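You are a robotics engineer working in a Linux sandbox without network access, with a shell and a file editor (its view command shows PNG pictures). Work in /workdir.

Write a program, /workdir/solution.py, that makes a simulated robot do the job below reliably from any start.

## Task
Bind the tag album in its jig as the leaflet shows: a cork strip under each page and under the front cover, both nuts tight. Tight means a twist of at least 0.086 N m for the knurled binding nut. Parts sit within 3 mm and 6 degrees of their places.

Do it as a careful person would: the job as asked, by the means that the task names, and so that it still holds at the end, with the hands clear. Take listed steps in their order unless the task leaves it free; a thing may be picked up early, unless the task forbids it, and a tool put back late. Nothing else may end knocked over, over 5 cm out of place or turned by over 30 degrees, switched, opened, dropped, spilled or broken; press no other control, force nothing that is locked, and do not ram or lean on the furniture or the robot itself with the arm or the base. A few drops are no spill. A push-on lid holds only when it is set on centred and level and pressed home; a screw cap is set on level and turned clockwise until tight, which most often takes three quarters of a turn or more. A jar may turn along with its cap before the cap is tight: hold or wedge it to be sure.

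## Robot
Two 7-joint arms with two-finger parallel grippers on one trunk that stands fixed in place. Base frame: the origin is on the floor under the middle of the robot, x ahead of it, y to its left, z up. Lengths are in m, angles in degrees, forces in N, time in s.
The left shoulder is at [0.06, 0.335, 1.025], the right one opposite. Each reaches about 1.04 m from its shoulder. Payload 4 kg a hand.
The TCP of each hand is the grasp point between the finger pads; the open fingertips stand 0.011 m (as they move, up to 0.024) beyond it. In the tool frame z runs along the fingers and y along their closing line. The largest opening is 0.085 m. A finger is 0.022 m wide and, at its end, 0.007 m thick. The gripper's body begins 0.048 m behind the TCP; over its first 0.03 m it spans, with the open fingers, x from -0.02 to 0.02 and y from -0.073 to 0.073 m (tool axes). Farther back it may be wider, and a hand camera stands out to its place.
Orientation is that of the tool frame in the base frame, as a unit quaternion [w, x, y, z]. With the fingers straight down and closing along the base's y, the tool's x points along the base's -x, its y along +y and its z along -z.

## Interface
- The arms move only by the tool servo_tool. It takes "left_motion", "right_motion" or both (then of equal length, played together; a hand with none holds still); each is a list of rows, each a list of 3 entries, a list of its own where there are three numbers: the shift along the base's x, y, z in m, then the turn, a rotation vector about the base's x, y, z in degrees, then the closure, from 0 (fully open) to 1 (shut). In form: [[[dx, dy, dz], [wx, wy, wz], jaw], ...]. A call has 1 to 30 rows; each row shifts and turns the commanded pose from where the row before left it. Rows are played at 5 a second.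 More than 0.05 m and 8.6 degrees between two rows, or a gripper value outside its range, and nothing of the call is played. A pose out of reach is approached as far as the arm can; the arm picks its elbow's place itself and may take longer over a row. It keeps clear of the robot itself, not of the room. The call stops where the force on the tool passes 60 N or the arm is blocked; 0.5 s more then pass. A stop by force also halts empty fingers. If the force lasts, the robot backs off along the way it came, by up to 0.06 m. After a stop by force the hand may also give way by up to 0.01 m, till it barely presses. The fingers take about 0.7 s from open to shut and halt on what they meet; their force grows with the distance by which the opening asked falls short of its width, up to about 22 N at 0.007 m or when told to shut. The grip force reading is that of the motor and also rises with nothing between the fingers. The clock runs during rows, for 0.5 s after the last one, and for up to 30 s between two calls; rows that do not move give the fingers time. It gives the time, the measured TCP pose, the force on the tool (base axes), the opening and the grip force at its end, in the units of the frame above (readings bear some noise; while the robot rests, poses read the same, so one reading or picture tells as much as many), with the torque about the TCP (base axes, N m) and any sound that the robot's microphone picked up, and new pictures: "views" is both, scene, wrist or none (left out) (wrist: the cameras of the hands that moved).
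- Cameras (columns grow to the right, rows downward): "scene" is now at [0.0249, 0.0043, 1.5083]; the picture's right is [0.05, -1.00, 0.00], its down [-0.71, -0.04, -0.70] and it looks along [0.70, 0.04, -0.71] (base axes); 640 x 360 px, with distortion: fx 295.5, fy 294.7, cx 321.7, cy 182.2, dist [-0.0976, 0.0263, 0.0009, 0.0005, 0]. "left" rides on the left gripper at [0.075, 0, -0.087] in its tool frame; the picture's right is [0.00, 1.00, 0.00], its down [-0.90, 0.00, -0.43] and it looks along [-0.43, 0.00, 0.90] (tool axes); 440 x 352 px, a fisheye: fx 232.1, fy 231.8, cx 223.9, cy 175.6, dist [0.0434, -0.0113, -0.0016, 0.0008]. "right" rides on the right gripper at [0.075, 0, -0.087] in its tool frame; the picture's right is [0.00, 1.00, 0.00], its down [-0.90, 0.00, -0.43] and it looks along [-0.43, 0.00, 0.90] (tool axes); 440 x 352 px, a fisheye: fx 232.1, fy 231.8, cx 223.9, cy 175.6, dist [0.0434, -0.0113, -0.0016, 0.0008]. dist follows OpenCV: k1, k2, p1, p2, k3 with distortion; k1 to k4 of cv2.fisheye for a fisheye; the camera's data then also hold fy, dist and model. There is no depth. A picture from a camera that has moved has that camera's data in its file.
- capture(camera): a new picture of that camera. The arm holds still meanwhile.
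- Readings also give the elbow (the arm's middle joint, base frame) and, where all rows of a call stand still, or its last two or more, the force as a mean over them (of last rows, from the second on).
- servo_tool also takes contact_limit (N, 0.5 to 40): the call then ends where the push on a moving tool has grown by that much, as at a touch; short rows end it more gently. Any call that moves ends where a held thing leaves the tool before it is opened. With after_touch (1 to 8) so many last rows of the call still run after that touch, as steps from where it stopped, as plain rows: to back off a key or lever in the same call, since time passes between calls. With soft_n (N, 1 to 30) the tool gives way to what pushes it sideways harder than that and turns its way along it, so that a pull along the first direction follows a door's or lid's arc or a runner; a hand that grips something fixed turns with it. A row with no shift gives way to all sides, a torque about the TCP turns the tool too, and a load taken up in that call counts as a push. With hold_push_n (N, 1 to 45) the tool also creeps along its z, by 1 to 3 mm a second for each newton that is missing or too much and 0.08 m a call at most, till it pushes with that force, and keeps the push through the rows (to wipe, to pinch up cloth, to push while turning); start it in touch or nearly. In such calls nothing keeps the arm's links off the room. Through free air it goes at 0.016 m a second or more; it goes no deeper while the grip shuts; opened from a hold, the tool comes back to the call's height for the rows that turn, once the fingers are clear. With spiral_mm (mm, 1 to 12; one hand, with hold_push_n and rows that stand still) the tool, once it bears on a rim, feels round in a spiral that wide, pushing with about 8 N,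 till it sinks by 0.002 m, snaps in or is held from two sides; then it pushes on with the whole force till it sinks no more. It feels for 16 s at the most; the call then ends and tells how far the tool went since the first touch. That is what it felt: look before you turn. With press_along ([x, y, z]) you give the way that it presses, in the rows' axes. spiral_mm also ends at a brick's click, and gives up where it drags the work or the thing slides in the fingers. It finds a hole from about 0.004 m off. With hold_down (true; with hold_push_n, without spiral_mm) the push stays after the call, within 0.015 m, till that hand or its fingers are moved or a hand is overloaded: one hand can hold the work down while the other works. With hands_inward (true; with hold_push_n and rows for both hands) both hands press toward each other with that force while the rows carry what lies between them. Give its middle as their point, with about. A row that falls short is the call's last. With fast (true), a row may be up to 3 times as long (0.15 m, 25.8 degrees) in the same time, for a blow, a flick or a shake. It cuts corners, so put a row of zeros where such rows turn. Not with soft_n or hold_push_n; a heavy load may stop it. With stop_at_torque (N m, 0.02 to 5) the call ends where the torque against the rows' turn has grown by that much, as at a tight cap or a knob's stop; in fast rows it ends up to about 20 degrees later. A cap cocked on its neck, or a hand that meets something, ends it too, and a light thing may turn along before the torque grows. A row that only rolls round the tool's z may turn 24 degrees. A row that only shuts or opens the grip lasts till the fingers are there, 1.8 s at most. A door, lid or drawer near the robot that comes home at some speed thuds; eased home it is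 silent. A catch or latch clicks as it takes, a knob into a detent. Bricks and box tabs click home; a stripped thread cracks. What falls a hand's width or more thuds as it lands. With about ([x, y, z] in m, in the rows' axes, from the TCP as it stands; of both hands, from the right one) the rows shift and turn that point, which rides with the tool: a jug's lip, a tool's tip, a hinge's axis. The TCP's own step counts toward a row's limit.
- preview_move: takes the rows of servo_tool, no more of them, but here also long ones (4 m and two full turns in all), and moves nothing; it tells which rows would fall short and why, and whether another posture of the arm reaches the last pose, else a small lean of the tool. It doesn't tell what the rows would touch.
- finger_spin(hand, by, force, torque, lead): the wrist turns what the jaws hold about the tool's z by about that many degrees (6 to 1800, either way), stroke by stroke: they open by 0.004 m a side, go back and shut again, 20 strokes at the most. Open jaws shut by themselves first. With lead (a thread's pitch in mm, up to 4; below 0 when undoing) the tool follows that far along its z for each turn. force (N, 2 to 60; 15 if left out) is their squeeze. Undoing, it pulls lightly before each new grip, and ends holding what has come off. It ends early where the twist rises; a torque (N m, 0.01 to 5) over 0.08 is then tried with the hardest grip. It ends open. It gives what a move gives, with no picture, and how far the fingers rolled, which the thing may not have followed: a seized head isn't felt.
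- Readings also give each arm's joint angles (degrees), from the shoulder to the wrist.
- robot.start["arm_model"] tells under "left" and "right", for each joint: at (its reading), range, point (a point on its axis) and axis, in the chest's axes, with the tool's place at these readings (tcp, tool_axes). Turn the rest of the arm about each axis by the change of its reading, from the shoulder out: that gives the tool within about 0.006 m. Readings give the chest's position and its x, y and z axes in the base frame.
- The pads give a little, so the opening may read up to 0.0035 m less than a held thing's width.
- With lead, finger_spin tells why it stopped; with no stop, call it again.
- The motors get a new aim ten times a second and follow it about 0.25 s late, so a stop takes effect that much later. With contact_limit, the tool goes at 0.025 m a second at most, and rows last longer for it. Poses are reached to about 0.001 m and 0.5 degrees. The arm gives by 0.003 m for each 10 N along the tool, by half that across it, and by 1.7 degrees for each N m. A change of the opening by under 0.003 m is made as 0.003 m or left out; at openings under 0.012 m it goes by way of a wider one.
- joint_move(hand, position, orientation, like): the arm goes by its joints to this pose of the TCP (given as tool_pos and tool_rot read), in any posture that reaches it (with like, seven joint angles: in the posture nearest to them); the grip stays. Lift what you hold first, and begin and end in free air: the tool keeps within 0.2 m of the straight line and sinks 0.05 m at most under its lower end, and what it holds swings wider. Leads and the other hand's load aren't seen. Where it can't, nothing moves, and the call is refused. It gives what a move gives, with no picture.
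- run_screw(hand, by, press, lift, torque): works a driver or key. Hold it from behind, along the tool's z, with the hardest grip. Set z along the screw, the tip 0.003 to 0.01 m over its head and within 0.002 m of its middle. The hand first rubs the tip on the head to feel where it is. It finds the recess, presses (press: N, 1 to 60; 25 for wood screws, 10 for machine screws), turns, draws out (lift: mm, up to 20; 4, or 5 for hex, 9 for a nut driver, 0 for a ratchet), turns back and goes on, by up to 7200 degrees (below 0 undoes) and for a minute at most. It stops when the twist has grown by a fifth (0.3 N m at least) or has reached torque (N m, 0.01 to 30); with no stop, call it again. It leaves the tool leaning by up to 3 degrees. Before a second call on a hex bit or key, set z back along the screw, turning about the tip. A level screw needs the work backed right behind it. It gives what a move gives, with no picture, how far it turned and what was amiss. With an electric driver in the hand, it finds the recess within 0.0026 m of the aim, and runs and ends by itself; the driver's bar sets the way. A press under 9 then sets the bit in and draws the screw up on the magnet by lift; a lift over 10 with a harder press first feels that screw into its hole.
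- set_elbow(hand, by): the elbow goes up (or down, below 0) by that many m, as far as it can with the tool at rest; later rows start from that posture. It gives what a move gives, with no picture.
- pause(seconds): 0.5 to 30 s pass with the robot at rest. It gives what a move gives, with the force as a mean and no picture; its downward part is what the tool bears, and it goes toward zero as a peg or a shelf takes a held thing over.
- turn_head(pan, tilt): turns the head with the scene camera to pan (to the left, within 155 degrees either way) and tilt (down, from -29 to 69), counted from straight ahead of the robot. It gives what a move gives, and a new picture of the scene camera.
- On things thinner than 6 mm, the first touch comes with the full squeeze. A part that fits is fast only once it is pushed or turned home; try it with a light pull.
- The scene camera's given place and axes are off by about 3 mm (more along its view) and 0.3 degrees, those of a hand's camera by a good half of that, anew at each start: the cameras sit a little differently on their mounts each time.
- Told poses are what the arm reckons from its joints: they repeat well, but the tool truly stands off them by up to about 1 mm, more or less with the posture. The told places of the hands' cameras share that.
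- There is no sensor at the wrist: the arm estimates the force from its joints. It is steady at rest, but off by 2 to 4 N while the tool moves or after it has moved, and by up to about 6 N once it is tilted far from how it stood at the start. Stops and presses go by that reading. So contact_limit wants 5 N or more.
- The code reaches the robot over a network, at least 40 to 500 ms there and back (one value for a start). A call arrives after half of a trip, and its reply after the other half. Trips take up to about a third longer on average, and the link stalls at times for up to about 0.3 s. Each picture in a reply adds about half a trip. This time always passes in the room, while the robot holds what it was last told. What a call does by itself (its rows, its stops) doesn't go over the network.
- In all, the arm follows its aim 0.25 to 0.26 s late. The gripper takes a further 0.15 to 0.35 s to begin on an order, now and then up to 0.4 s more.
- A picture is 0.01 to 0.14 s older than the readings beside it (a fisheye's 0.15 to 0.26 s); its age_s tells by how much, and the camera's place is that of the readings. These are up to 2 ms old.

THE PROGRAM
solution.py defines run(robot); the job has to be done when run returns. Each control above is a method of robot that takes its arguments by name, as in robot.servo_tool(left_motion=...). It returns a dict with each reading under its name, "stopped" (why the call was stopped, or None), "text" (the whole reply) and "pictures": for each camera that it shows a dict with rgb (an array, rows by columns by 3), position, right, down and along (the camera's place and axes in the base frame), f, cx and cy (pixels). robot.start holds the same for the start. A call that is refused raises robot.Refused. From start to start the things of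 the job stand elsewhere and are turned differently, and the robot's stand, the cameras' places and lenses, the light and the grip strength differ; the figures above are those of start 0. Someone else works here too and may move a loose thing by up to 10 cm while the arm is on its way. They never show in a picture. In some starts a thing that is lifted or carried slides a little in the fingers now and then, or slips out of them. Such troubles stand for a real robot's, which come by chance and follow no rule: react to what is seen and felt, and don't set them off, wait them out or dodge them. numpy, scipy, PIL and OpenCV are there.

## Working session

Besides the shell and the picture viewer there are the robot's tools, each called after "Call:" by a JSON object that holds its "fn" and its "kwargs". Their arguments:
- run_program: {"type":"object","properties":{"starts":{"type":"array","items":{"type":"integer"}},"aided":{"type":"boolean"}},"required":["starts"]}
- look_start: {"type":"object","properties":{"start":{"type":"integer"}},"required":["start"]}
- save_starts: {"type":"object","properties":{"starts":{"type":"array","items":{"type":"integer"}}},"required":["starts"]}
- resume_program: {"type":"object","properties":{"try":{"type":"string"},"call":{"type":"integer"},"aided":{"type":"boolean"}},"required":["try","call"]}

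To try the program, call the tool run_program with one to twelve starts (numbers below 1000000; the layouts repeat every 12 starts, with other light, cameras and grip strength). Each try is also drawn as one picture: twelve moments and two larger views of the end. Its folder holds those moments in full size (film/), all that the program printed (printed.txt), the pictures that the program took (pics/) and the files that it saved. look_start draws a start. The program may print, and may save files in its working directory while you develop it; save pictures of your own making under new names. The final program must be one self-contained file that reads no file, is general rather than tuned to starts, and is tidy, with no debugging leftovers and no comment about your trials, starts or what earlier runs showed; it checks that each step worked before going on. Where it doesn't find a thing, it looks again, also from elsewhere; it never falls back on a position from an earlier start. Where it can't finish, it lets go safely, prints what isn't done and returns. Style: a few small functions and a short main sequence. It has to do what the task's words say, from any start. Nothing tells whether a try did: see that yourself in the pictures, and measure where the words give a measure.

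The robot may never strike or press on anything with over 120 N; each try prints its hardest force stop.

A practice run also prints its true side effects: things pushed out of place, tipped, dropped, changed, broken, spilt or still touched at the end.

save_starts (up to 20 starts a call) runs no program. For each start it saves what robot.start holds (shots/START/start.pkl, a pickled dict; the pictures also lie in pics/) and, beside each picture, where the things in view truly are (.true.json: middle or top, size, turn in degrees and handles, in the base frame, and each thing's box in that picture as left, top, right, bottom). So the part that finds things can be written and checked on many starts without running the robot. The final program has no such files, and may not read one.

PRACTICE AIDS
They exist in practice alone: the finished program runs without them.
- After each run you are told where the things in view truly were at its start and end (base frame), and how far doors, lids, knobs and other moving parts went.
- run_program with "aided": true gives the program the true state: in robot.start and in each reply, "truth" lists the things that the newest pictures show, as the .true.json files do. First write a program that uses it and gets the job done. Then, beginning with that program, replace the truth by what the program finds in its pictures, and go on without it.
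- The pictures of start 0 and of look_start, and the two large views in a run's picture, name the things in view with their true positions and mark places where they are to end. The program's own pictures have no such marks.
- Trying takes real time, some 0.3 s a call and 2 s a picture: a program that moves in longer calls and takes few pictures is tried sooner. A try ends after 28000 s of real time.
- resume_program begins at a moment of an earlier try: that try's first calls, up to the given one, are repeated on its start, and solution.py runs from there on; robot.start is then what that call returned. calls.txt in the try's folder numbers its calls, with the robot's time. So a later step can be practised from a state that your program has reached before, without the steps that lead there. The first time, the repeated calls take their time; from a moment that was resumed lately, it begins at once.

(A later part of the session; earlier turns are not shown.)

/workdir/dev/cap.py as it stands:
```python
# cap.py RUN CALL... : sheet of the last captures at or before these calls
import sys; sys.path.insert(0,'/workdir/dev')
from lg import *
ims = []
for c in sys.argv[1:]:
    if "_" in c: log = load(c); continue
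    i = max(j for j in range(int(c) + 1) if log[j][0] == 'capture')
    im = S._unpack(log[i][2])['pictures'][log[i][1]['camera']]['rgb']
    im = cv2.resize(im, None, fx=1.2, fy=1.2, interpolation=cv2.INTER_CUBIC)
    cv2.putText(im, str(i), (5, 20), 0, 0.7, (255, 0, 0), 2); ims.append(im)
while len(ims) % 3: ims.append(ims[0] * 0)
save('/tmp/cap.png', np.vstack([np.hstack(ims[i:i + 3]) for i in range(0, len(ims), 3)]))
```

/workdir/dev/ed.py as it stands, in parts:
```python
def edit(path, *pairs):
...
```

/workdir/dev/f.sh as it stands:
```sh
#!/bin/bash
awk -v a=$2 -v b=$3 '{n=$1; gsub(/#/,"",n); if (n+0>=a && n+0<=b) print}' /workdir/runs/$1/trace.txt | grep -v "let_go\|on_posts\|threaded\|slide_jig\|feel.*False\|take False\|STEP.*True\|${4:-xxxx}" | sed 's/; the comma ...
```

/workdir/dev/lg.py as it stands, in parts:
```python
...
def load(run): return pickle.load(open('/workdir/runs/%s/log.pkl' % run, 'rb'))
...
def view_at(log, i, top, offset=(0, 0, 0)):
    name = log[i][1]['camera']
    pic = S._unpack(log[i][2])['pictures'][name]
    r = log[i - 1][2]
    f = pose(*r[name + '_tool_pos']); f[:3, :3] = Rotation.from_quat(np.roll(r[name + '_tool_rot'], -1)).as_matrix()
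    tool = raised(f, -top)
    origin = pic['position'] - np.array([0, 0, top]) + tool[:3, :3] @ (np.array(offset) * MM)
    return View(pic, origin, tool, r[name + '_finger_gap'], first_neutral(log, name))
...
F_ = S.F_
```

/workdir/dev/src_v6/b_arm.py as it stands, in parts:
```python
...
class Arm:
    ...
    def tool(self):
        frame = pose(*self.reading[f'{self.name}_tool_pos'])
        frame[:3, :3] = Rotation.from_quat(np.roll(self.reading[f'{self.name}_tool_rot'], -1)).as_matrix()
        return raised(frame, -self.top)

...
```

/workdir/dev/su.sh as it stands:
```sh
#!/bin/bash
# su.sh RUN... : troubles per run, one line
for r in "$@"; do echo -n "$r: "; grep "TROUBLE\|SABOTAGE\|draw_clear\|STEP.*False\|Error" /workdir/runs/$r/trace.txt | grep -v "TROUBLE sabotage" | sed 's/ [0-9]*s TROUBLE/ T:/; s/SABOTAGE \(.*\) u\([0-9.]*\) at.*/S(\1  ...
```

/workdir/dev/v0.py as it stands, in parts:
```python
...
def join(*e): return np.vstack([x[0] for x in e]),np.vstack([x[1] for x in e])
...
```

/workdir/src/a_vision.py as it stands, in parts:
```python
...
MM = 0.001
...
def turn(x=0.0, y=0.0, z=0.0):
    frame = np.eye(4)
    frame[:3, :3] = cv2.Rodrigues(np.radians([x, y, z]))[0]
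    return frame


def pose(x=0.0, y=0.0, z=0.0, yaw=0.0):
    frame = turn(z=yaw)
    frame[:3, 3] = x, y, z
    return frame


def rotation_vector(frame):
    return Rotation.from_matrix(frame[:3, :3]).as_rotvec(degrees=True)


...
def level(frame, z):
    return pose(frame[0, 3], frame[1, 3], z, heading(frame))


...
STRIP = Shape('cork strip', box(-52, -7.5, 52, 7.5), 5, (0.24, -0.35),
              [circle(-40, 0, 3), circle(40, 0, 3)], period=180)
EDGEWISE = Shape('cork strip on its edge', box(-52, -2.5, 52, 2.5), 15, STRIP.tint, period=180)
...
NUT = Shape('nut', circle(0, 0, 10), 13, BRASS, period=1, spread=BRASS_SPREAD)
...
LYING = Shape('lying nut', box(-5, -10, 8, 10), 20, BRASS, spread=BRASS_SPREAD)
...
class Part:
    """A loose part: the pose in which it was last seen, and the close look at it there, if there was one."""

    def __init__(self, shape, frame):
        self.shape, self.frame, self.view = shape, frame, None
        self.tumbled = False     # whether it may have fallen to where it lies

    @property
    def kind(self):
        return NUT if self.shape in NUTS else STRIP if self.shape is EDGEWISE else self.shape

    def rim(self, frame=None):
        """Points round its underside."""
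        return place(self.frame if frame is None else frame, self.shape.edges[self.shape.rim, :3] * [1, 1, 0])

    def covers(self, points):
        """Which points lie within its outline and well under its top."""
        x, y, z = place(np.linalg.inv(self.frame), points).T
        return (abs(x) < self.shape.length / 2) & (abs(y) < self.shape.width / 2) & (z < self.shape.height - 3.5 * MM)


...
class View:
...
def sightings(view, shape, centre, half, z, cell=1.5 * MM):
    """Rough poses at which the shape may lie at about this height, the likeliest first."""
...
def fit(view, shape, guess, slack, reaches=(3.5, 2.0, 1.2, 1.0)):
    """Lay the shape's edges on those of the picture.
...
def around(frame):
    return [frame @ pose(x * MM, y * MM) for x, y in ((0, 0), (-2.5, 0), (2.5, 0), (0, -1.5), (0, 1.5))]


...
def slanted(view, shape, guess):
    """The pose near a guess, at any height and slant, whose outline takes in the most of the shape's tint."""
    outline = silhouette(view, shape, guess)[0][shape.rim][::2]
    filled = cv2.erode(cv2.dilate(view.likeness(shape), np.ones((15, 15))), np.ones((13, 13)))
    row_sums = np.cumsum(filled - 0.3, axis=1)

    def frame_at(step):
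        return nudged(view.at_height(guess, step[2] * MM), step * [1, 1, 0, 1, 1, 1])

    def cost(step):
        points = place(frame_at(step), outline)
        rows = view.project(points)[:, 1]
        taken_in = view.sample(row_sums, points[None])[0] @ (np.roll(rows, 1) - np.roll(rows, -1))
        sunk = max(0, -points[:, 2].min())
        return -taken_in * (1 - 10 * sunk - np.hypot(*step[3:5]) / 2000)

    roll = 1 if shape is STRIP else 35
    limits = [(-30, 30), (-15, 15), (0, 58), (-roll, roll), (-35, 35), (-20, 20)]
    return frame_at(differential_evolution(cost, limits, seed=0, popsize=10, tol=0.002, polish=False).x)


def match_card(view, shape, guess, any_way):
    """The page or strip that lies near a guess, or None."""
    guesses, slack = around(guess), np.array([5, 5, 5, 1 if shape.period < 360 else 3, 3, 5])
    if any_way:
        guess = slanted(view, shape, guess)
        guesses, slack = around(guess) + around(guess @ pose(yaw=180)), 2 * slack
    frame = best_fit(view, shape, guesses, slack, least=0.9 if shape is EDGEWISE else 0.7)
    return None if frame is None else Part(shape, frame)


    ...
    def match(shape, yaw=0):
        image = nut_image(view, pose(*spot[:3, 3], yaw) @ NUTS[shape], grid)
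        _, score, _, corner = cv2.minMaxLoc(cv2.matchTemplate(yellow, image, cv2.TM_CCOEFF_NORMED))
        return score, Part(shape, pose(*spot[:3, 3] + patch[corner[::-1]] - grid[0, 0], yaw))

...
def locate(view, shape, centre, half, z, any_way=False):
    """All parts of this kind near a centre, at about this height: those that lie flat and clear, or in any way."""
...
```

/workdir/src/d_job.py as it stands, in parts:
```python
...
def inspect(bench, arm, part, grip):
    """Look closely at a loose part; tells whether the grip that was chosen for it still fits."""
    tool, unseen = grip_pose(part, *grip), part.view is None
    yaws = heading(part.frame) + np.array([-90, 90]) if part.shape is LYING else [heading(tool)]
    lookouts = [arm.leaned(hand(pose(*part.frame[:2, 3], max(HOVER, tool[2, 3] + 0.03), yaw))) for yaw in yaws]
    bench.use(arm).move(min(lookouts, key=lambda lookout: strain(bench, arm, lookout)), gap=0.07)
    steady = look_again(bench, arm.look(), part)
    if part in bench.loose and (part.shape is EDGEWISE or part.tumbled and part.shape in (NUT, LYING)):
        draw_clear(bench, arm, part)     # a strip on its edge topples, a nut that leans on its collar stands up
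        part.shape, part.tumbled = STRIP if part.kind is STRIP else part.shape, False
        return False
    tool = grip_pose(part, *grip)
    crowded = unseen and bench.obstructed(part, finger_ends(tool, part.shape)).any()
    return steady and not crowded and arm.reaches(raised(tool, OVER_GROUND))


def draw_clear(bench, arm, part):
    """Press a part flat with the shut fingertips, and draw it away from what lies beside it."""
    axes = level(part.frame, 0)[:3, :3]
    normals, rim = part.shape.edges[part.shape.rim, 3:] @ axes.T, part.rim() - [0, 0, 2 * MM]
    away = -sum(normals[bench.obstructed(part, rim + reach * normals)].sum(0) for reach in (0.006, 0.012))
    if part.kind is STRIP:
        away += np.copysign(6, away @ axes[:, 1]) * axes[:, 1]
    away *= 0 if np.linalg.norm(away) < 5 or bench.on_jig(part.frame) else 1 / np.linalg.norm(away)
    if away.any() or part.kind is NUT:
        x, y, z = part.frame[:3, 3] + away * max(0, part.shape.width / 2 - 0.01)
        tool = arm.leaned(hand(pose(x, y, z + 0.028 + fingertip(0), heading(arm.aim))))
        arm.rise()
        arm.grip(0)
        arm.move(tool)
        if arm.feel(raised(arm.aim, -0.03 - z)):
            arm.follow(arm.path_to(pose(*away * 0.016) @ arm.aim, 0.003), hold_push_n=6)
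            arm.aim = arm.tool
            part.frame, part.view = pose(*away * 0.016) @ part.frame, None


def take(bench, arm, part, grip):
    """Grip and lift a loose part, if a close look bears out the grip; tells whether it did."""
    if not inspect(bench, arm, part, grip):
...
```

```bash
cd /workdir && dev/su.sh 024_start3; dev/f.sh 024_start3 145 240 2>&1 | head -80
```

```text
024_start3: #129 S(st 0.48) #148 T: the st is not where it was #171 DRAW #221 S(st 0.50) #282 S(st 0.29) #317 DRAW #317 T: the fingers did not get round the st #379 S(st 0.48) #440 S(st 0.61) #484 S(st 0.09) #528 S(st 0.32) #547 T: the st is not where it was #565 T: the st is not where it was #583 T: the st is not where it was #601 T: the st is not where it was #619 T: the st is not where it was #619 1113s attempt STEP _home ['st'] False 
#145 survey jig [663.2 -8.4 0.0 y-90.22 t0.00] fro[734 253 10 y168 t0] gre[750 336 9 y168 t0] pin[718 170 9 y168 t0] cor[729 -175 8 y7 
#148 TROUBLE the st is not where it was
#163 survey jig [663.2 -8.4 0.0 y-90.22 t0.00] fro[734 253 10 y168 t0] gre[750 336 10 y168 t0] pin[718 170 9 y168 t0] cor[729 -175 7 y7
#166 look_again False st on its edge [709.7 -84.2 0.0 y46.63 t0.00] true 709 -83 0 y47 t90 q1.00
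#170 feel right True off [-0.29 0.48 -17.16 | -0.19 -0.08 0.07] F [-1.9, 0.7, 0.4]
#171 draw_clear tool [720.6 -95.4 33.1 y-133.48 t0.11] F [-1.1, 1.8, 2.9]
#171 inspect False right [ 1.8e+02  0.0e+00 -2.0e-02] blocked 0
#175 look_again False st [712.3 -87.4 0.0 y41.32 t0.00] true 712 -86 0 y41 t180 q0.99
#175 inspect False right [180.   0.   0.] blocked 6
#179 look_again True st [712.3 -87.3 0.0 y41.07 t0.00] true 712 -86 0 y41 t180 q1.00
#179 inspect True right [ 1.8e+02  0.0e+00 -2.0e-02] blocked 0
#185 take True right [ 1.8e+02  0.0e+00 -2.0e-02] gap 0.0152
#192 set_down [742.7 -127.9 34.6 y-172.21 t0.00]
#196 look_again True st [723.8 -130.8 10.0 y7.97 t0.00] true 723 -130 10 y8 t180 q1.00
#196 inspect True right [180.   0.   0.] blocked 0
#202 take True right [180.   0.   0.] gap 0.0148
#209 set_down [722.9 -130.6 34.8 y-172.21 t0.00]
#213 look_again True st [722.4 -132.0 10.0 y7.98 t0.00] true 722 -130 10 y8 t180 q1.00
#213 inspect True right [180.   0.   0.] blocked 0
#219 take True right [180.   0.   0.] gap 0.0148
#221 SABOTAGE st u0.50 at [700.8 -69.9 68.1 y52.46 t0.11]
#237 survey jig [663.2 -8.4 0.0 y-90.22 t0.00] fro[734 253 10 y168 t0] gre[750 337 10 y168 t0] pin[718 170 9 y168 t0] cor[718 -81 8 y57
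#240 look_again True st [717.7 -83.8 6.6 y55.84 t4.10] true 718 -83 0 y56 t7 q1.00
#240 inspect True right [ 1.8e+02  3.0e+00 -1.0e-02] blocked 0
```

```bash
cd /workdir && dev/f.sh 024_start3 145 148 "" 400; dev/f.sh 024_start3 525 620 "" 400; python3 dev/cap.py 024_start3 148 541 544 547; cat dev/t13.py
```

```text
#145 survey jig [663.2 -8.4 0.0 y-90.22 t0.00] fro[734 253 10 y168 t0] gre[750 336 9 y168 t0] pin[718 170 9 y168 t0] cor[729 -175 8 y7 t0] cor[735 -220 7 y7 t0] cor[709 -83 0 y46 t0] nut[657 111 0 y0 t0] nut[654 -206 0 y0 t0]
#148 TROUBLE the st is not where it was
#526 take True right [180.   0.   0.] gap 0.0152
#528 SABOTAGE st u0.32 at [708.3 -90.3 68.8 y37.30 t0.11]
#544 survey jig [663.2 -8.4 0.0 y-90.22 t0.00] fro[734 253 10 y168 t0] gre[750 336 11 y168 t0] pin[718 170 9 y168 t1] cor[717 -100 5 y33 t0] cor[731 -181 8 y8 t0] cor[737 -225 9 y9 t0] nut[657 111 0 y0 t0] nut[654 -206 0 y0 t0]
#547 TROUBLE the st is not where it was
#562 survey jig [663.2 -8.4 0.0 y-90.22 t0.00] fro[734 253 10 y168 t0] gre[750 336 10 y168 t0] pin[718 170 9 y168 t0] cor[717 -99 5 y33 t0] cor[731 -181 8 y8 t0] cor[737 -226 6 y8 t0] nut[657 112 0 y0 t0] nut[654 -206 0 y0 t0]
#565 TROUBLE the st is not where it was
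#580 survey jig [663.2 -8.4 0.0 y-90.22 t0.00] fro[735 254 8 y167 t1] gre[750 336 11 y168 t1] pin[718 169 10 y168 t0] cor[718 -100 5 y34 t1] cor[731 -181 7 y8 t0] cor[737 -226 6 y9 t0] nut[657 111 0 y0 t0] nut[654 -207 0 y0 t0]
#583 TROUBLE the st is not where it was
#598 survey jig [663.2 -8.4 0.0 y-90.22 t0.00] fro[734 253 9 y168 t0] gre[750 336 10 y168 t0] pin[718 170 9 y168 t0] cor[718 -100 5 y34 t0] cor[731 -181 7 y8 t0] cor[737 -226 7 y8 t0] nut[657 112 0 y0 t0] nut[654 -206 0 y0 t0]
#601 TROUBLE the st is not where it was
#616 survey jig [663.2 -8.4 0.0 y-90.22 t0.00] fro[735 254 8 y168 t0] gre[750 336 10 y168 t1] pin[718 170 9 y168 t0] cor[717 -98 6 y34 t0] cor[731 -181 8 y8 t0] cor[736 -226 7 y10 t0] nut[657 112 0 y0 t0] nut[654 -206 0 y0 t0]
#619 TROUBLE the st is not where it was
#619 attempt STEP _home ['st'] False
# the survey's perception on all logged surveys, against the truth
import sys, re, time; sys.path.insert(0, '/workdir/dev')
from lg import *
from multiprocessing import Pool
import io
class R: start = None
KEY = {'green page': 'green', 'pink page': 'pink', 'front cover': 'front', 'cork strip': 'cork', 'nut': 'nut'}
def surveys(run):
    cal = dict(left=(.8, (0, 0, 0)), right=(.8, (0, 0, 0))); pile = 1; home = None; fast = 0
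    for l in open('runs/%s/trace.txt' % run):
        m = re.search(r'tune_camera (\w+) top (\S+) offset \[(.*?)\]', l)
        if m: cal[m.group(1)] = float(m.group(2)), [float(x) for x in m.group(3).split()]
        if 'STEP add_layer' in l and 'True' in l: pile += 1
        if 'STEP fasten' in l and 'True' in l: fast += 1
        m = re.match(r'#(\d+) \S+ survey jig \[(\S+) (\S+) \S+ y(\S+)', l)
        if m:
            jig = pose(float(m.group(2)) * MM, float(m.group(3)) * MM, 0, float(m.group(4)))
            home = jig if home is None else home
            yield int(m.group(1)), jig, home, pile, min(fast, 2), dict(cal)
def setup(log, end, jig, home, pile, fast, cal):
    caps = [i for i in range(end + 1) if log[i][0] == 'capture'][-4:]
    R.start = S._unpack(log[0][2]); b = Bench(R); b.jig, b.home = jig, home; b.fastened = set(range(fast))
    for s in LAYERS[1:pile]: b.pile.append((s, b.pile_top))
    views = [view_at(log, i, *cal[log[i][1]['camera']]) for i in caps]
    truth = {}
    for i in caps:
        for t in log[i][2].get('truth') or []:
            if 'yaw' in t: truth[t['name'], tuple(t['centre'])] = t
    return b, views, list(truth.values())
def work(arg):
    run, only = (arg.split(':') + [None])[:2]
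    log = load(run); out = []
    for end, *state in surveys(run):
        if only and end != int(only): continue
        b, views, truth = setup(log, end, *state)
        it = iter(views); b.use = lambda a: a; b.overview = lambda *a: next(it)
        S._rec = type('X', (), dict(log=[0], clock=0, truth=None)); S._out = io.StringIO()
        t0 = time.time(); b.survey(); row = '%s #%d %.0fs pile %d' % (run, end, time.time() - t0, len(b.pile))
        for p in b.loose:
            ts = [t for t in truth if KEY[p.kind.name] in t['name']]
            t = min(ts, key=lambda t: np.linalg.norm(np.array(t['centre'][:2]) - p.frame[:2, 3]))
            e = np.linalg.norm(np.array(t['centre'][:2]) - p.frame[:2, 3]) / MM
            odd = e > 5 or min(t['tilt'], 180 - t['tilt']) > 2 or p.shape is not p.kind or b.on_jig(p.frame)
            if odd: row += ' %s e%d(true z%d y%d t%d)' % (S.P_(p), e, (t['centre'][2] - .8) / MM, t['yaw'], t['tilt'])
        for k in set(b.to_come):
            n = sum(p.kind is k for p in b.loose) - b.to_come.count(k)
            if n: row += ' %s%+d' % (k.name, n)
        out.append(row)
    return out
if __name__ == '__main__':
    with Pool(2) as p:
        for o in p.imap(work, sys.argv[1:]): print('\n'.join(o), flush=True)
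```

View /tmp/cap.png

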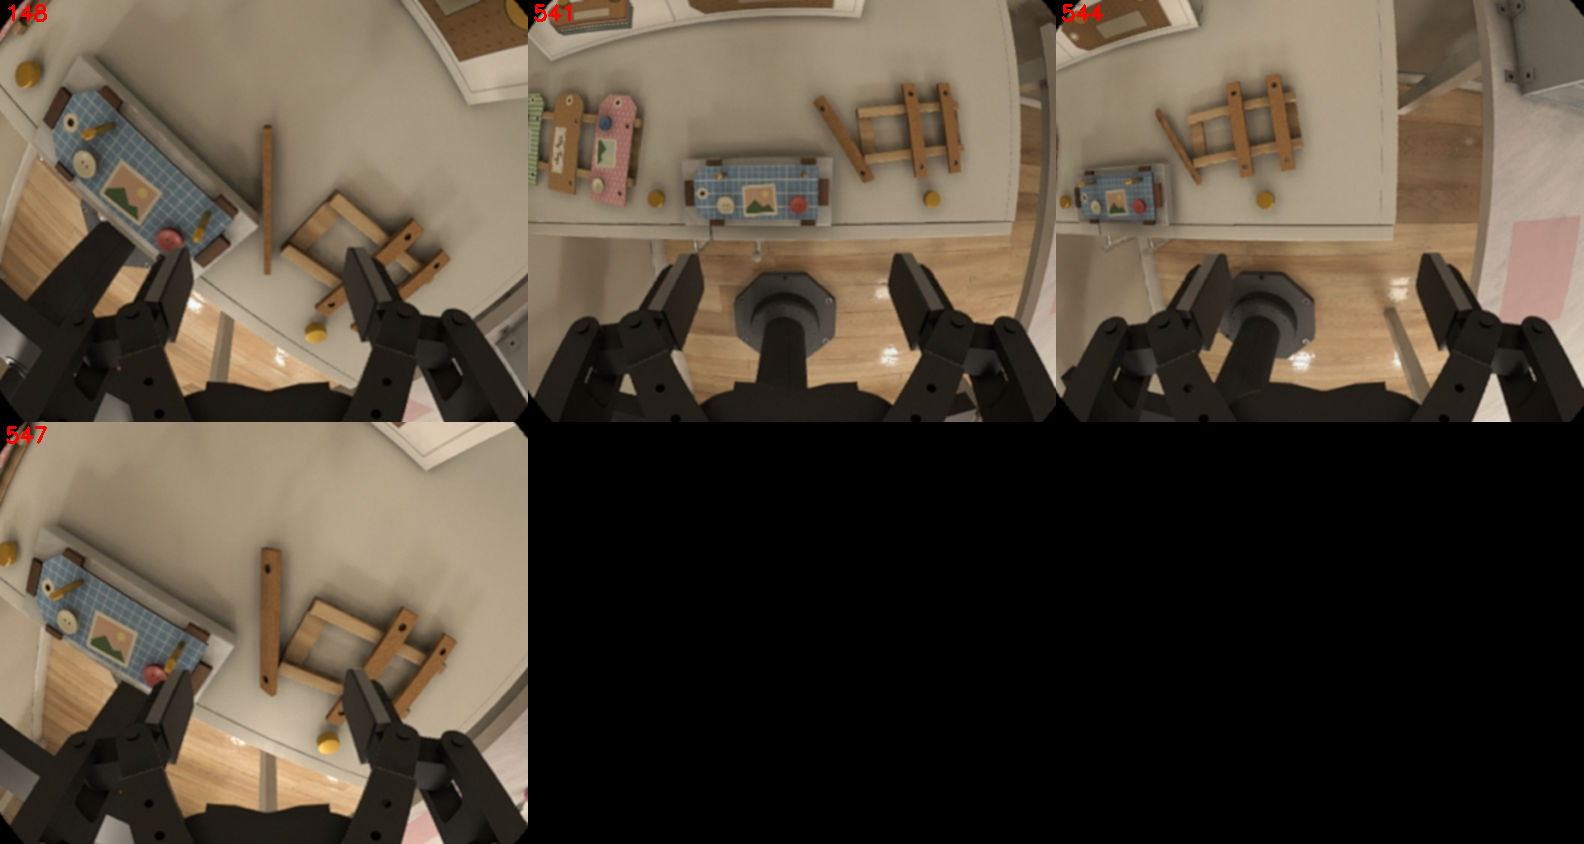

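```bash
cd /workdir && cat dev/lg.py; grep "tune_camera" runs/024_start3/trace.txt | tail -3 | cut -c1-150; cat > dev/t20.py <<'EOF'
import sys, re; sys.path.insert(0, '/workdir/dev')
from lg import *
run = '024_start3'; log = load(run)
cal = {}
for l in open('runs/%s/trace.txt' % run):
    m = re.search(r'tune_camera (\w+) top (\S+) offset \[(.*?)\]', l)
    if m: cal[m.group(1)] = float(m.group(2)), [float(x) for x in m.group(3).split()]
for i, c, z in ((148, (.709, -.083), 0), (166, (.709, -.083), 0), (547, (.717, -.1), .005), (565, (.717, -.1), .005)):
    v = view_at(log, i, *cal['right'])
    print(i, [(t['centre'], t['yaw'], t['tilt']) for t in log[i][2]['truth'] if 'cork' in t['name']][:1])
    for shape in (EDGEWISE, STRIP):
        for g in sightings(v, shape, np.array(c), (.02, .02), z if shape is STRIP else 0)[:2]:
            s = slanted(v, shape, g)
            print('  ', shape.name, S.F_(g), 'slanted', S.F_(s), np.round(rotation_vector(np.linalg.inv(level(s, 0)) @ s)))
            for roll in ((0,) if shape is EDGEWISE else (0, -25, 25, -50, 50, -70, 70)):
                gs = around(s @ pose(z=.0025) @ turn(x=roll) @ pose(z=-.0025))
                f, q = max((fit(v, shape, x, 2 * np.array([5, 5, 5, 1 if roll == 0 else 5, 3, 5])) for x in gs), key=lambda r: r[1])
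                print('      roll', roll, 'q%.2f' % q, S.F_(f))
EOF
python3 dev/t20.py
```

```text
import sys, pickle
sys.path.insert(0, '/workdir')
import solution as S
from solution import *
def load(run): return pickle.load(open('/workdir/runs/%s/log.pkl' % run, 'rb'))
def first_neutral(log, name):
    for n, k, r in log:
        if n == 'capture' and k['camera'] == name:
            return commonest_tint(S._unpack(r)['pictures'][name]['rgb'])
def view_at(log, i, top, offset=(0, 0, 0)):
    name = log[i][1]['camera']
    pic = S._unpack(log[i][2])['pictures'][name]
    r = log[i - 1][2]
    f = pose(*r[name + '_tool_pos']); f[:3, :3] = Rotation.from_quat(np.roll(r[name + '_tool_rot'], -1)).as_matrix()
    tool = raised(f, -top)
    origin = pic['position'] - np.array([0, 0, top]) + tool[:3, :3] @ (np.array(offset) * MM)
    return View(pic, origin, tool, r[name + '_finger_gap'], first_neutral(log, name))
def overlay(view, items, zoom=3, crop=None):
    im = cv2.resize(view.picture['rgb'], None, fx=zoom, fy=zoom, interpolation=cv2.INTER_CUBIC)
    for shape, frame, col in items:
        if frame is None: continue
        p, n = silhouette(view, shape, frame); w = place(frame, p)
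        for (u, v), s in zip(view.project(w), view.sees(w)):
            if s: cv2.circle(im, (int(round((u + .5) * zoom - .5)), int(round((v + .5) * zoom - .5))), 1, col, -1)
    if crop: im = im[crop[1] * zoom:crop[3] * zoom, crop[0] * zoom:crop[2] * zoom]
    return im
def save(name, im): cv2.imwrite(name, im[..., ::-1])
F_ = S.F_
#49 98s tune_camera left top 0.8004 offset [-1.18  0.89  1.27] jig [774.9 10.1 0.0 y-90.11 t0.00] true 775 10 17 y-90 t0
#109 204s tune_camera left top 0.8004 offset [-1.07  0.89  0.67] jig [662.8 -6.7 0.0 y-90.24 t0.00] true 663 -7 17 y-90 t0
#117 221s tune_camera right top 0.8011 offset [-0.43  0.82  1.08] jig [663.2 -8.4 0.0 y-90.22 t0.00] true 663 -7 17 y-90 t0
148 [([0.709, -0.083, 0.807], 47.0, 90)]
   cork strip on its edge [714.0 -79.5 0.0 y48.00 t0.00] slanted [714.4 -75.3 16.1 y47.75 t11.88] [10. -7. -1.]
      roll 0 q0.96 [708.1 -84.9 0.2 y47.25 t6.88]
   cork strip on its edge [705.0 -90.0 0.0 y48.00 t0.00] slanted [714.1 -75.4 15.4 y47.67 t11.85] [10. -7. -1.]
      roll 0 q0.96 [707.8 -85.1 -0.5 y47.22 t6.42]
166 [([0.709, -0.083, 0.807], 47.0, 90)]
   cork strip on its edge [712.5 -81.0 0.0 y48.00 t0.00] slanted [714.0 -72.2 20.9 y49.62 t20.89] [ 18. -10.  -2.]
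      roll 0 q0.55 [711.5 -75.5 15.8 y49.29 t19.39]
   cork strip on its edge [703.5 -91.5 0.0 y48.00 t0.00] slanted [720.0 -80.1 20.6 y42.95 t21.97] [-19. -11.   2.]
      roll 0 q0.63 [719.2 -81.5 17.9 y43.38 t20.90]
547 [([0.717, -0.101, 0.807], 33.0, 127)]
   cork strip on its edge [720.5 -102.5 0.0 y32.00 t0.00] slanted [724.5 -94.2 25.7 y37.81 t25.20] [ 21. -13.  -3.]
      roll 0 q0.68 [731.4 -89.6 27.1 y34.59 t23.54]
   cork strip on its edge [732.5 -92.0 0.0 y32.00 t0.00] slanted [741.7 -88.5 58.0 y31.39 t27.28] [ -5. -27.   1.]
      roll 0 q0.58 [740.2 -90.2 51.6 y32.69 t24.05]
   cork strip [719.0 -104.0 5.0 y36.00 t0.00] slanted [719.3 -102.1 2.2 y34.24 t2.30] [-0.  2. -0.]
      roll 0 q0.61 [713.9 -105.4 -17.4 y32.92 t4.84]
      roll -25 q1.00 [717.8 -104.6 2.4 y35.16 t50.73]
      roll 25 q0.69 [715.3 -102.5 -4.9 y26.42 t43.78]
      roll -50 q1.00 [718.2 -104.9 3.5 y34.68 t56.51]
      roll 50 q0.72 [715.9 -102.2 -0.2 y24.78 t51.95]
      roll -70 q0.98 [718.2 -105.3 3.1 y37.44 t63.04]
      roll 70 q0.71 [715.2 -102.4 -2.7 y10.66 t61.89]
   cork strip [731.0 -95.0 5.0 y36.00 t0.00] slanted [719.5 -102.4 4.6 y33.80 t4.78] [0. 5. 0.]
      roll 0 q0.62 [714.5 -104.9 -19.1 y32.88 t4.21]
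      roll -25 q0.99 [717.7 -104.6 2.2 y35.92 t50.87]
      roll 25 q0.71 [715.6 -102.2 0.2 y23.34 t46.59]
      roll -50 q1.00 [718.3 -104.8 4.3 y34.67 t56.96]
      roll 50 q0.69 [715.8 -101.8 3.3 y21.42 t52.19]
      roll -70 q0.99 [718.2 -105.3 3.6 y37.89 t63.52]
      roll 70 q0.68 [715.7 -101.8 2.9 y13.79 t64.56]
565 [([0.717, -0.101, 0.807], 33.0, 127)]
   cork strip on its edge [720.5 -102.5 0.0 y32.00 t0.00] slanted [725.7 -93.5 29.3 y38.44 t25.67] [ 21. -15.  -3.]
      roll 0 q0.70 [731.7 -89.5 29.6 y36.05 t23.75]
   cork strip on its edge [732.5 -92.0 0.0 y32.00 t0.00] slanted [740.9 -86.2 58.0 y35.60 t27.93] [  3. -28.  -1.]
      roll 0 q0.49 [731.4 -91.4 72.8 y33.91 t21.41]
   cork strip [719.0 -104.0 5.0 y36.00 t0.00] slanted [719.1 -102.4 2.4 y34.07 t1.93] [0. 2. 0.]
      roll 0 q0.64 [713.0 -106.1 -19.7 y32.88 t3.73]
      roll -25 q1.00 [717.9 -104.7 3.4 y34.40 t51.80]
      roll 25 q0.68 [715.3 -102.7 -3.0 y25.07 t44.76]
      roll -50 q1.00 [718.2 -104.6 4.3 y33.50 t52.73]
      roll 50 q0.65 [716.4 -101.8 2.2 y25.97 t48.48]
      roll -70 q0.97 [718.3 -105.5 3.8 y36.85 t63.74]
      roll 70 q0.69 [715.6 -102.1 1.1 y16.05 t64.06]
   cork strip [731.0 -95.0 5.0 y36.00 t0.00] slanted [719.2 -102.5 2.6 y34.16 t2.30] [-0.  2. -0.]
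      roll 0 q0.66 [713.1 -106.1 -19.6 y32.89 t3.72]
      roll -25 q1.00 [717.9 -104.8 3.2 y34.56 t51.82]
      roll 25 q0.71 [715.5 -102.5 -0.2 y23.52 t46.21]
      roll -50 q1.00 [718.2 -104.6 4.4 y33.46 t52.84]
      roll 50 q0.67 [716.8 -101.1 6.6 y26.59 t52.93]
      roll -70 q0.97 [718.3 -105.5 3.8 y36.49 t63.85]
      roll 70 q0.67 [716.8 -101.1 5.6 y26.10 t63.04]
```

```bash
cd /workdir && cat > /tmp/e.py <<'EOF'
import sys; sys.path.insert(0,'/workdir/dev')
from ed import edit
edit('/workdir/src/a_vision.py',
 ("    roll = 1 if shape is STRIP else 35\n", "    roll = 1 if shape.period < 360 else 35\n"),
 ("""        guesses, slack = around(guess) + around(guess @ pose(yaw=180)), 2 * slack
""", """        turns = (turn(x=-45), turn(x=45)) if shape is STRIP else (turn(z=180),)
        guesses, slack = [near for way in (turn(), *turns) for near in around(guess @ way)], 2 * slack
"""),
 ("""    def rim(self, frame=None):""", """    @property
    def unsteady(self):
        \"\"\"Whether it is a strip that does not lie on its face, or a nut that may lean on its collar.\"\"\"
        if self.kind is STRIP:
            return self.shape is EDGEWISE or abs(self.frame[2, 1]) > 0.3
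        return self.tumbled and self.shape in (NUT, LYING)

    def rim(self, frame=None):"""))
edit('/workdir/src/d_job.py',
 ("""    if part in bench.loose and (part.shape is EDGEWISE or part.tumbled and part.shape in (NUT, LYING)):
        draw_clear(bench, arm, part)     # a strip on its edge topples, a nut that leans on its collar stands up
        part.shape, part.tumbled = STRIP if part.kind is STRIP else part.shape, False
        return False
""", """    if part in bench.loose and part.unsteady:
        draw_clear(bench, arm, part)
        return False
"""),
 ("""    if part.kind is STRIP:
        away += np.copysign(6, away @ axes[:, 1]) * axes[:, 1]
""", """    if part.kind is STRIP:
        away += np.copysign(6, away @ axes[:, 1]) * axes[:, 1] + 40 * part.frame[:3, 2] * [1, 1, 0]
"""),
 ("""            part.frame, part.view = pose(*away * 0.016) @ part.frame, None
""", """            part.frame, part.view = pose(*away * 0.016) @ part.frame, None
    if part.kind is STRIP:
        part.shape, part.frame = STRIP, level(part.frame, part.frame[2, 3])
    part.tumbled = False
"""))
EOF
python3 /tmp/e.py && dev/build.sh "" && cat > dev/t21.py <<'EOF'
# close looks at strips in the logged runs: any_way result against the truth
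import sys, re, time; sys.path.insert(0, '/workdir/dev')
from lg import *
from multiprocessing import Pool
def work(run):
    log = load(run); cal = {}; out = []
    for l in open('runs/%s/trace.txt' % run):
        m = re.search(r'tune_camera (\w+) top (\S+) offset \[(.*?)\]', l)
        if m: cal[m.group(1)] = float(m.group(2)), [float(x) for x in m.group(3).split()]
        m = re.match(r'#(\d+) \S+ (look_again \w+ cork|TROUBLE the cork strip is not where)', l)
        if not m: continue
        i = int(m.group(1)); name = log[i][1]['camera']; v = view_at(log, i, *cal[name])
        ts = [t for t in log[i][2].get('truth') or [] if 'cork' in t['name'] and 'yaw' in t]
        if not ts: continue
        t = min(ts, key=lambda t: np.linalg.norm(np.array(t['centre'][:2]) - v.tool[:2, 3]))
        if min(t['tilt'], 180 - t['tilt']) < 2: continue
        c = np.array(t['centre'][:2]); z = t['centre'][2] - .8025
        row = '%s #%d true %s y%d t%d ->' % (run, i, np.round((np.array(t['centre']) - [0, 0, .8]) / MM), t['yaw'], t['tilt'])
        for any_way in (False, True):
            f = locate(v, STRIP, c, (.02, .02), z, any_way)
            p = min(f, key=lambda p: np.linalg.norm(p.frame[:2, 3] - c), default=None)
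            row += ' None' if p is None else ' %s%s%s' % (p.shape.name[10:], S.F_(p.frame), 'U' * int(p.unsteady))
        out.append(row)
    return out
if __name__ == '__main__':
    with Pool(2) as p:
        for o in p.imap(work, sys.argv[1:]): print('\n'.join(o), flush=True)
EOF
time python3 dev/t21.py 024_start3 023_start10 022_start7 022_start3 021_start3 021_start7 020_start1 020_start3 020_start5 020_start7
```

```text
024_start3 #148 true [709. -83.   7.] y47 t90 -> None None
024_start3 #166 true [709. -83.   7.] y47 t90 -> None  on its edge[709.3 -84.5 -1.2 y46.63 t0.42]U
024_start3 #240 true [718. -83.   8.] y56 t7 -> [717.8 -83.6 7.4 y55.93 t3.12] [717.7 -83.9 5.9 y55.77 t4.76]
024_start3 #459 true [724. -68.   5.] y75 t2 -> [724.4 -69.1 1.8 y75.26 t1.47] [725.6 -68.0 15.7 y83.32 t45.01]U
024_start3 #547 true [ 717. -101.    7.] y33 t127 -> None [716.4 -105.5 -2.6 y39.08 t46.44]U
024_start3 #565 true [ 717. -101.    7.] y33 t127 -> None [717.6 -104.6 2.1 y34.96 t46.54]U
024_start3 #583 true [ 717. -101.    7.] y33 t127 -> None [717.2 -105.1 -1.3 y36.89 t47.65]U
024_start3 #601 true [ 717. -101.    7.] y33 t127 -> None [715.9 -105.7 -3.8 y39.07 t46.53]U
024_start3 #619 true [ 717. -101.    7.] y33 t127 -> None [716.4 -105.4 -2.3 y38.81 t47.68]U
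023_start10 #248 true [ 696. -106.    7.] y56 t90 -> None  on its edge[696.5 -106.1 -0.8 y55.67 t0.37]U

022_start3 #148 true [705. -79.  17.] y49 t21 -> [705.4 -80.2 15.8 y48.90 t4.89] [705.1 -80.5 15.0 y48.86 t10.82]
022_start3 #213 true [721. -84.   8.] y51 t174 -> [721.4 -85.8 6.6 y51.41 t4.18] [721.2 -86.0 5.1 y51.37 t6.01]
022_start3 #239 true [721. -84.   8.] y51 t174 -> [721.2 -85.9 5.3 y51.38 t3.62] [721.1 -86.2 4.2 y51.44 t6.47]
022_start3 #265 true [721. -84.   8.] y51 t174 -> [720.9 -86.0 5.8 y51.40 t3.29] [720.8 -86.1 5.1 y51.33 t5.84]
022_start3 #438 true [706. -62.  17.] y-109 t52 -> None [704.2 -63.0 16.6 y58.73 t47.90]U
022_start3 #456 true [706. -62.  17.] y-109 t52 -> None [704.8 -63.3 15.8 y65.77 t45.97]U
022_start3 #474 true [706. -62.  17.] y-109 t52 -> None None
022_start3 #491 true [706. -62.  17.] y-109 t52 -> None [704.3 -63.4 15.6 y60.21 t47.30]U
022_start3 #509 true [706. -62.  17.] y-109 t52 -> None None
022_start3 #579 true [706. -62.  17.] y-109 t52 -> None [708.3 -53.3 41.8 y80.33 t46.12]U
022_start3 #597 true [706. -62.  17.] y-109 t52 -> None [704.5 -63.1 16.0 y57.76 t47.19]U
022_start3 #601 true [708. -83.   7.] y49 t90 -> [700.3 -79.1 -1.8 y71.25 t2.22] [704.2 -63.5 13.8 y60.87 t47.31]U
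022_start3 #627 true [709. -58.  17.] y-102 t142 -> None [710.3 -59.4 21.6 y82.32 t45.70]U
022_start3 #631 true [703. -80.   7.] y64 t90 -> None [708.5 -60.2 12.6 y78.17 t9.65]
022_start3 #635 true [709. -58.  17.] y-102 t142 -> [708.5 -60.0 13.4 y78.02 t5.32] [710.2 -59.2 19.8 y82.22 t44.80]U
022_start3 #686 true [709. -56.  14.] y-110 t27 -> None [707.6 -56.3 16.4 y67.10 t44.28]U
022_start3 #690 true [709. -56.  14.] y-110 t27 -> [709.2 -57.6 9.7 y70.50 t4.67] [709.1 -57.9 9.7 y70.31 t10.19]
021_start3 #148 true [708. -82.   7.] y51 t90 -> None  on its edge[708.0 -83.9 -1.8 y50.76 t0.85]U
021_start3 #196 true [716. -78.  17.] y64 t166 -> [715.9 -79.7 14.1 y64.27 t3.34] [716.2 -79.2 15.7 y64.22 t4.43]
021_start3 #226 true [711. -82.   8.] y52 t174 -> [711.4 -83.5 6.1 y51.40 t3.78] None
021_start3 #230 true [711. -82.   8.] y52 t174 -> [711.0 -83.9 4.3 y51.66 t4.89] None
021_start3 #247 true [ 724. -129.   13.] y7 t178 -> [723.7 -130.9 8.5 y7.38 t0.03] [735.6 -127.0 40.6 y25.25 t48.47]U
021_start3 #264 true [ 723. -130.   13.] y8 t178 -> [722.6 -131.9 8.7 y7.58 t0.16] None
021_start3 #291 true [739. -91.   5.] y58 t176 -> [738.9 -91.8 2.9 y57.38 t0.88] None
021_start3 #294 true [711. -99.  11.] y26 t148 -> [709.0 -101.8 2.9 y26.17 t2.33] None
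021_start3 #298 true [711. -99.  11.] y26 t148 -> [709.3 -101.7 2.6 y26.61 t2.03] None
021_start3 #315 true [ 726. -132.   13.] y4 t178 -> [726.0 -133.4 9.2 y4.06 t0.74] [738.3 -129.4 45.0 y6.03 t20.42]
021_start3 #332 true [ 723. -130.   13.] y8 t178 -> [724.1 -131.3 9.4 y7.84 t1.54] [736.1 -127.5 42.3 y26.59 t48.52]U
021_start3 #359 true [739. -91.   5.] y57 t176 -> [739.2 -92.2 2.1 y57.17 t1.88] [738.5 -92.0 7.2 y55.68 t12.58]
021_start3 #362 true [739. -91.   5.] y57 t176 -> [738.9 -92.3 2.6 y57.26 t2.18] [739.0 -92.2 7.6 y57.23 t8.45]
021_start3 #387 true [708. -82.   7.] y54 t90 -> None  on its edge[708.1 -83.7 -1.4 y53.63 t0.69]U
021_start3 #390 true [739. -91.   5.] y57 t176 -> [739.1 -92.4 2.4 y57.19 t1.80] [739.0 -92.1 7.9 y56.89 t11.15]
021_start3 #394 true [739. -91.   5.] y57 t176 -> [738.8 -92.2 2.9 y57.07 t1.47] [740.6 -91.7 21.3 y71.48 t47.55]U
021_start3 #455 true [705. -62.  17.] y-108 t128 -> None None
021_start3 #459 true [708. -82.   7.] y54 t90 -> None None
021_start3 #489 true [728. -69.   8.] y-115 t6 -> [728.3 -70.7 4.7 y65.54 t2.59]  on its edge[709.7 -81.1 -1.5 y67.12 t0.43]U
021_start3 #492 true [728. -69.   8.] y-115 t6 -> [728.6 -70.6 4.9 y65.34 t3.90]  on its edge[710.2 -80.5 -0.3 y67.58 t0.55]U
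021_start3 #522 true [731. -70.   8.] y-112 t6 -> [730.7 -70.5 5.6 y68.53 t2.24]  on its edge[710.6 -80.0 -1.3 y67.38 t0.57]U
021_start3 #539 true [731. -70.   8.] y-112 t6 -> [730.6 -71.0 5.3 y68.61 t2.13]  on its edge[710.9 -79.6 -1.0 y67.42 t0.74]U
021_start3 #556 true [731. -70.   8.] y-112 t6 -> [730.7 -70.6 6.3 y68.17 t1.15]  on its edge[710.5 -79.6 -0.6 y67.54 t0.62]U
021_start3 #559 true [731. -70.   8.] y-112 t6 -> [730.6 -70.8 5.6 y68.02 t2.92]  on its edge[710.4 -79.8 -1.1 y67.62 t0.75]U
021_start3 #563 true [731. -70.   8.] y-112 t6 -> None  on its edge[710.1 -79.8 -1.8 y67.36 t0.62]U
021_start3 #593 true [727. -71.   8.] y-117 t6 -> [726.9 -72.7 5.2 y62.97 t2.96]  on its edge[707.5 -81.4 -1.0 y63.86 t0.82]U
021_start3 #597 true [727. -71.   8.] y-117 t6 -> [726.8 -73.0 5.2 y62.67 t3.84]  on its edge[706.7 -81.7 -2.8 y63.69 t1.10]U
021_start3 #627 true [743. -77.   8.] y-116 t7 -> [742.8 -78.8 6.2 y63.87 t1.73] None
021_start3 #631 true [743. -77.   8.] y-116 t7 -> [742.7 -78.5 5.5 y63.78 t2.99] None

020_start1 #499 true [ 678. -108.   11.] y50 t23 -> [679.9 -108.0 9.2 y49.50 t2.50] [680.0 -107.9 10.0 y49.56 t2.75]
020_start1 #532 true [ 675. -106.    8.] y49 t6 -> [676.7 -106.3 5.5 y49.16 t4.23] [676.7 -106.4 5.4 y49.24 t4.42]
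020_start1 #536 true [ 675. -106.    8.] y49 t6 -> [676.8 -105.8 6.6 y48.98 t2.75] [676.9 -105.8 6.9 y49.03 t3.82]
020_start3 #344 true [709. -63.  15.] y67 t154 -> [709.5 -65.2 12.9 y67.11 t5.43] [709.4 -65.4 12.3 y66.92 t8.70]
020_start3 #374 true [709. -64.  15.] y67 t154 -> [709.3 -65.1 13.9 y67.07 t4.86] [708.3 -63.4 23.4 y58.52 t45.30]U
020_start3 #378 true [709. -64.  15.] y67 t154 -> [709.4 -65.2 14.1 y67.34 t4.38] [709.5 -65.2 12.2 y67.19 t9.22]
020_start3 #828 true [ 715. -133.   11.] y55 t12 -> [714.6 -134.0 9.6 y55.14 t2.90] [714.7 -133.8 10.6 y55.06 t2.22]
020_start3 #861 true [ 715. -133.   11.] y55 t12 -> [714.9 -133.6 10.0 y55.21 t2.72] [715.1 -133.2 11.9 y55.21 t1.05]
020_start3 #895 true [ 719. -134.   10.] y63 t9 -> [719.6 -135.8 7.0 y63.13 t3.24] [720.0 -134.1 13.5 y62.91 t2.61]
020_start3 #929 true [ 716. -130.   11.] y63 t14 -> [716.1 -131.7 9.4 y63.21 t3.70] [716.2 -131.6 10.3 y63.27 t4.11]
020_start3 #958 true [ 719. -131.   10.] y67 t13 -> [719.3 -132.4 8.6 y67.36 t2.89] [719.3 -132.4 9.5 y67.33 t3.43]
020_start3 #992 true [ 715. -128.   11.] y66 t16 -> [715.3 -129.5 9.9 y66.54 t3.02] [715.3 -129.2 11.0 y66.51 t2.40]
020_start3 #1021 true [ 717. -128.   10.] y70 t16 -> [716.7 -129.5 9.2 y70.12 t2.58] [716.7 -129.1 10.9 y69.66 t1.33]
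020_start3 #1055 true [ 729. -132.    8.] y80 t6 -> [728.5 -132.8 6.5 y80.04 t2.46] [728.6 -131.8 12.2 y80.43 t0.65]
020_start3 #1089 true [ 723. -126.   11.] y86 t34 -> [723.1 -128.1 6.5 y86.23 t1.41] [723.1 -128.1 8.1 y86.19 t2.92]
020_start3 #1093 true [ 723. -126.   11.] y86 t34 -> [723.0 -128.2 6.4 y86.21 t2.06] [721.6 -126.9 10.4 y86.68 t44.28]U
020_start5 #120 true [644. -66.  27.] y70 t161 -> [644.4 -64.3 25.1 y69.46 t1.40] [644.3 -64.2 25.5 y69.51 t1.76]
020_start5 #148 true [646. -78.  25.] y78 t2 -> [645.5 -76.0 21.1 y77.74 t0.66] [645.5 -76.3 20.4 y77.70 t1.57]
020_start5 #151 true [646. -78.  25.] y78 t2 -> [645.8 -76.3 21.5 y77.67 t0.55] [645.7 -76.2 21.5 y77.68 t0.82]
020_start5 #182 true [ 636. -145.    8.] y35 t6 -> [635.7 -143.7 5.0 y34.80 t3.53] [635.5 -143.9 4.1 y34.82 t5.78]
020_start5 #186 true [ 636. -145.    8.] y35 t6 -> [636.3 -143.6 5.8 y34.90 t2.64] [635.5 -144.1 3.8 y34.90 t5.42]
020_start5 #620 true [ 673. -104.   18.] y48 t159 -> None [673.7 -101.4 14.4 y47.81 t17.04]
020_start5 #624 true [ 673. -104.   18.] y48 t159 -> None [673.4 -101.5 15.7 y47.59 t16.29]
020_start5 #858 true [ 663. -150.   10.] y66 t11 -> [662.7 -148.3 8.2 y65.94 t2.82] [662.5 -148.5 7.1 y65.86 t5.61]
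020_start5 #923 true [ 662. -139.   10.] y52 t8 -> [662.2 -137.7 7.8 y52.25 t4.39] [667.5 -132.6 24.4 y72.86 t50.33]U
020_start5 #927 true [ 662. -139.   10.] y52 t8 -> [661.9 -137.4 7.5 y52.23 t6.06] [664.3 -137.1 21.1 y66.96 t47.48]U
020_start5 #960 true [ 660. -137.   10.] y51 t12 -> [660.1 -135.5 7.1 y51.33 t2.33] [664.7 -131.6 22.2 y68.52 t48.43]U
020_start5 #964 true [ 660. -137.   10.] y51 t12 -> [660.4 -135.6 7.4 y51.22 t3.39] [662.2 -135.2 20.0 y63.78 t47.37]U
020_start5 #997 true [ 660. -137.   10.] y51 t12 -> [660.0 -135.8 7.8 y51.07 t3.91] [665.2 -131.3 24.4 y67.21 t48.11]U
020_start5 #1001 true [ 660. -137.   10.] y51 t12 -> [660.2 -135.8 7.7 y51.10 t3.23] [660.1 -135.9 7.5 y51.11 t7.33]
020_start5 #1034 true [ 660. -137.   10.] y51 t12 -> [660.2 -135.8 7.5 y50.96 t2.73] [662.8 -134.7 26.7 y70.26 t49.36]U
020_start5 #1038 true [ 660. -137.   10.] y51 t12 -> [659.8 -135.7 6.8 y51.24 t4.65] [660.5 -133.1 26.9 y33.71 t49.61]U
020_start5 #1072 true [ 663. -137.   10.] y50 t12 -> [662.8 -135.2 7.1 y49.79 t3.58] [665.2 -133.9 26.0 y70.42 t50.13]U
020_start5 #1076 true [ 663. -137.   10.] y50 t12 -> [662.1 -135.5 5.9 y49.59 t4.56] [666.9 -131.9 22.7 y66.62 t48.32]U
020_start5 #1109 true [ 663. -137.   10.] y50 t13 -> [662.8 -135.5 7.6 y49.31 t3.11] [668.1 -131.3 23.5 y68.73 t49.24]U
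020_start5 #1113 true [ 663. -137.   10.] y50 t13 -> [662.8 -135.7 6.8 y49.64 t3.85] [668.8 -131.0 23.0 y70.25 t49.27]U
020_start5 #1146 true [ 663. -137.   10.] y49 t13 -> [662.6 -135.5 7.5 y49.25 t3.33] [662.9 -134.6 14.9 y48.67 t20.66]
020_start5 #1150 true [ 663. -137.   10.] y49 t13 -> [662.6 -135.6 6.3 y49.28 t4.56] [663.6 -132.5 27.1 y32.72 t48.43]U
020_start5 #1179 true [ 663. -137.   10.] y49 t13 -> [662.8 -135.4 8.0 y49.12 t3.54] [665.7 -133.9 25.7 y72.20 t50.65]U
020_start5 #1183 true [ 663. -137.   10.] y49 t13 -> [662.4 -135.4 7.2 y49.49 t3.86] [665.5 -133.9 25.9 y70.26 t49.37]U
020_start5 #1217 true [ 665. -135.   10.] y50 t12 -> [664.6 -133.8 7.4 y49.44 t2.71] [666.5 -133.6 20.5 y65.67 t47.33]U
020_start5 #1221 true [ 665. -135.   10.] y50 t12 -> [664.3 -134.0 7.0 y49.61 t3.78] [664.8 -131.5 25.3 y34.31 t47.66]U

real	1m14.447s
user	2m19.193s
sys	0m0.705s
```

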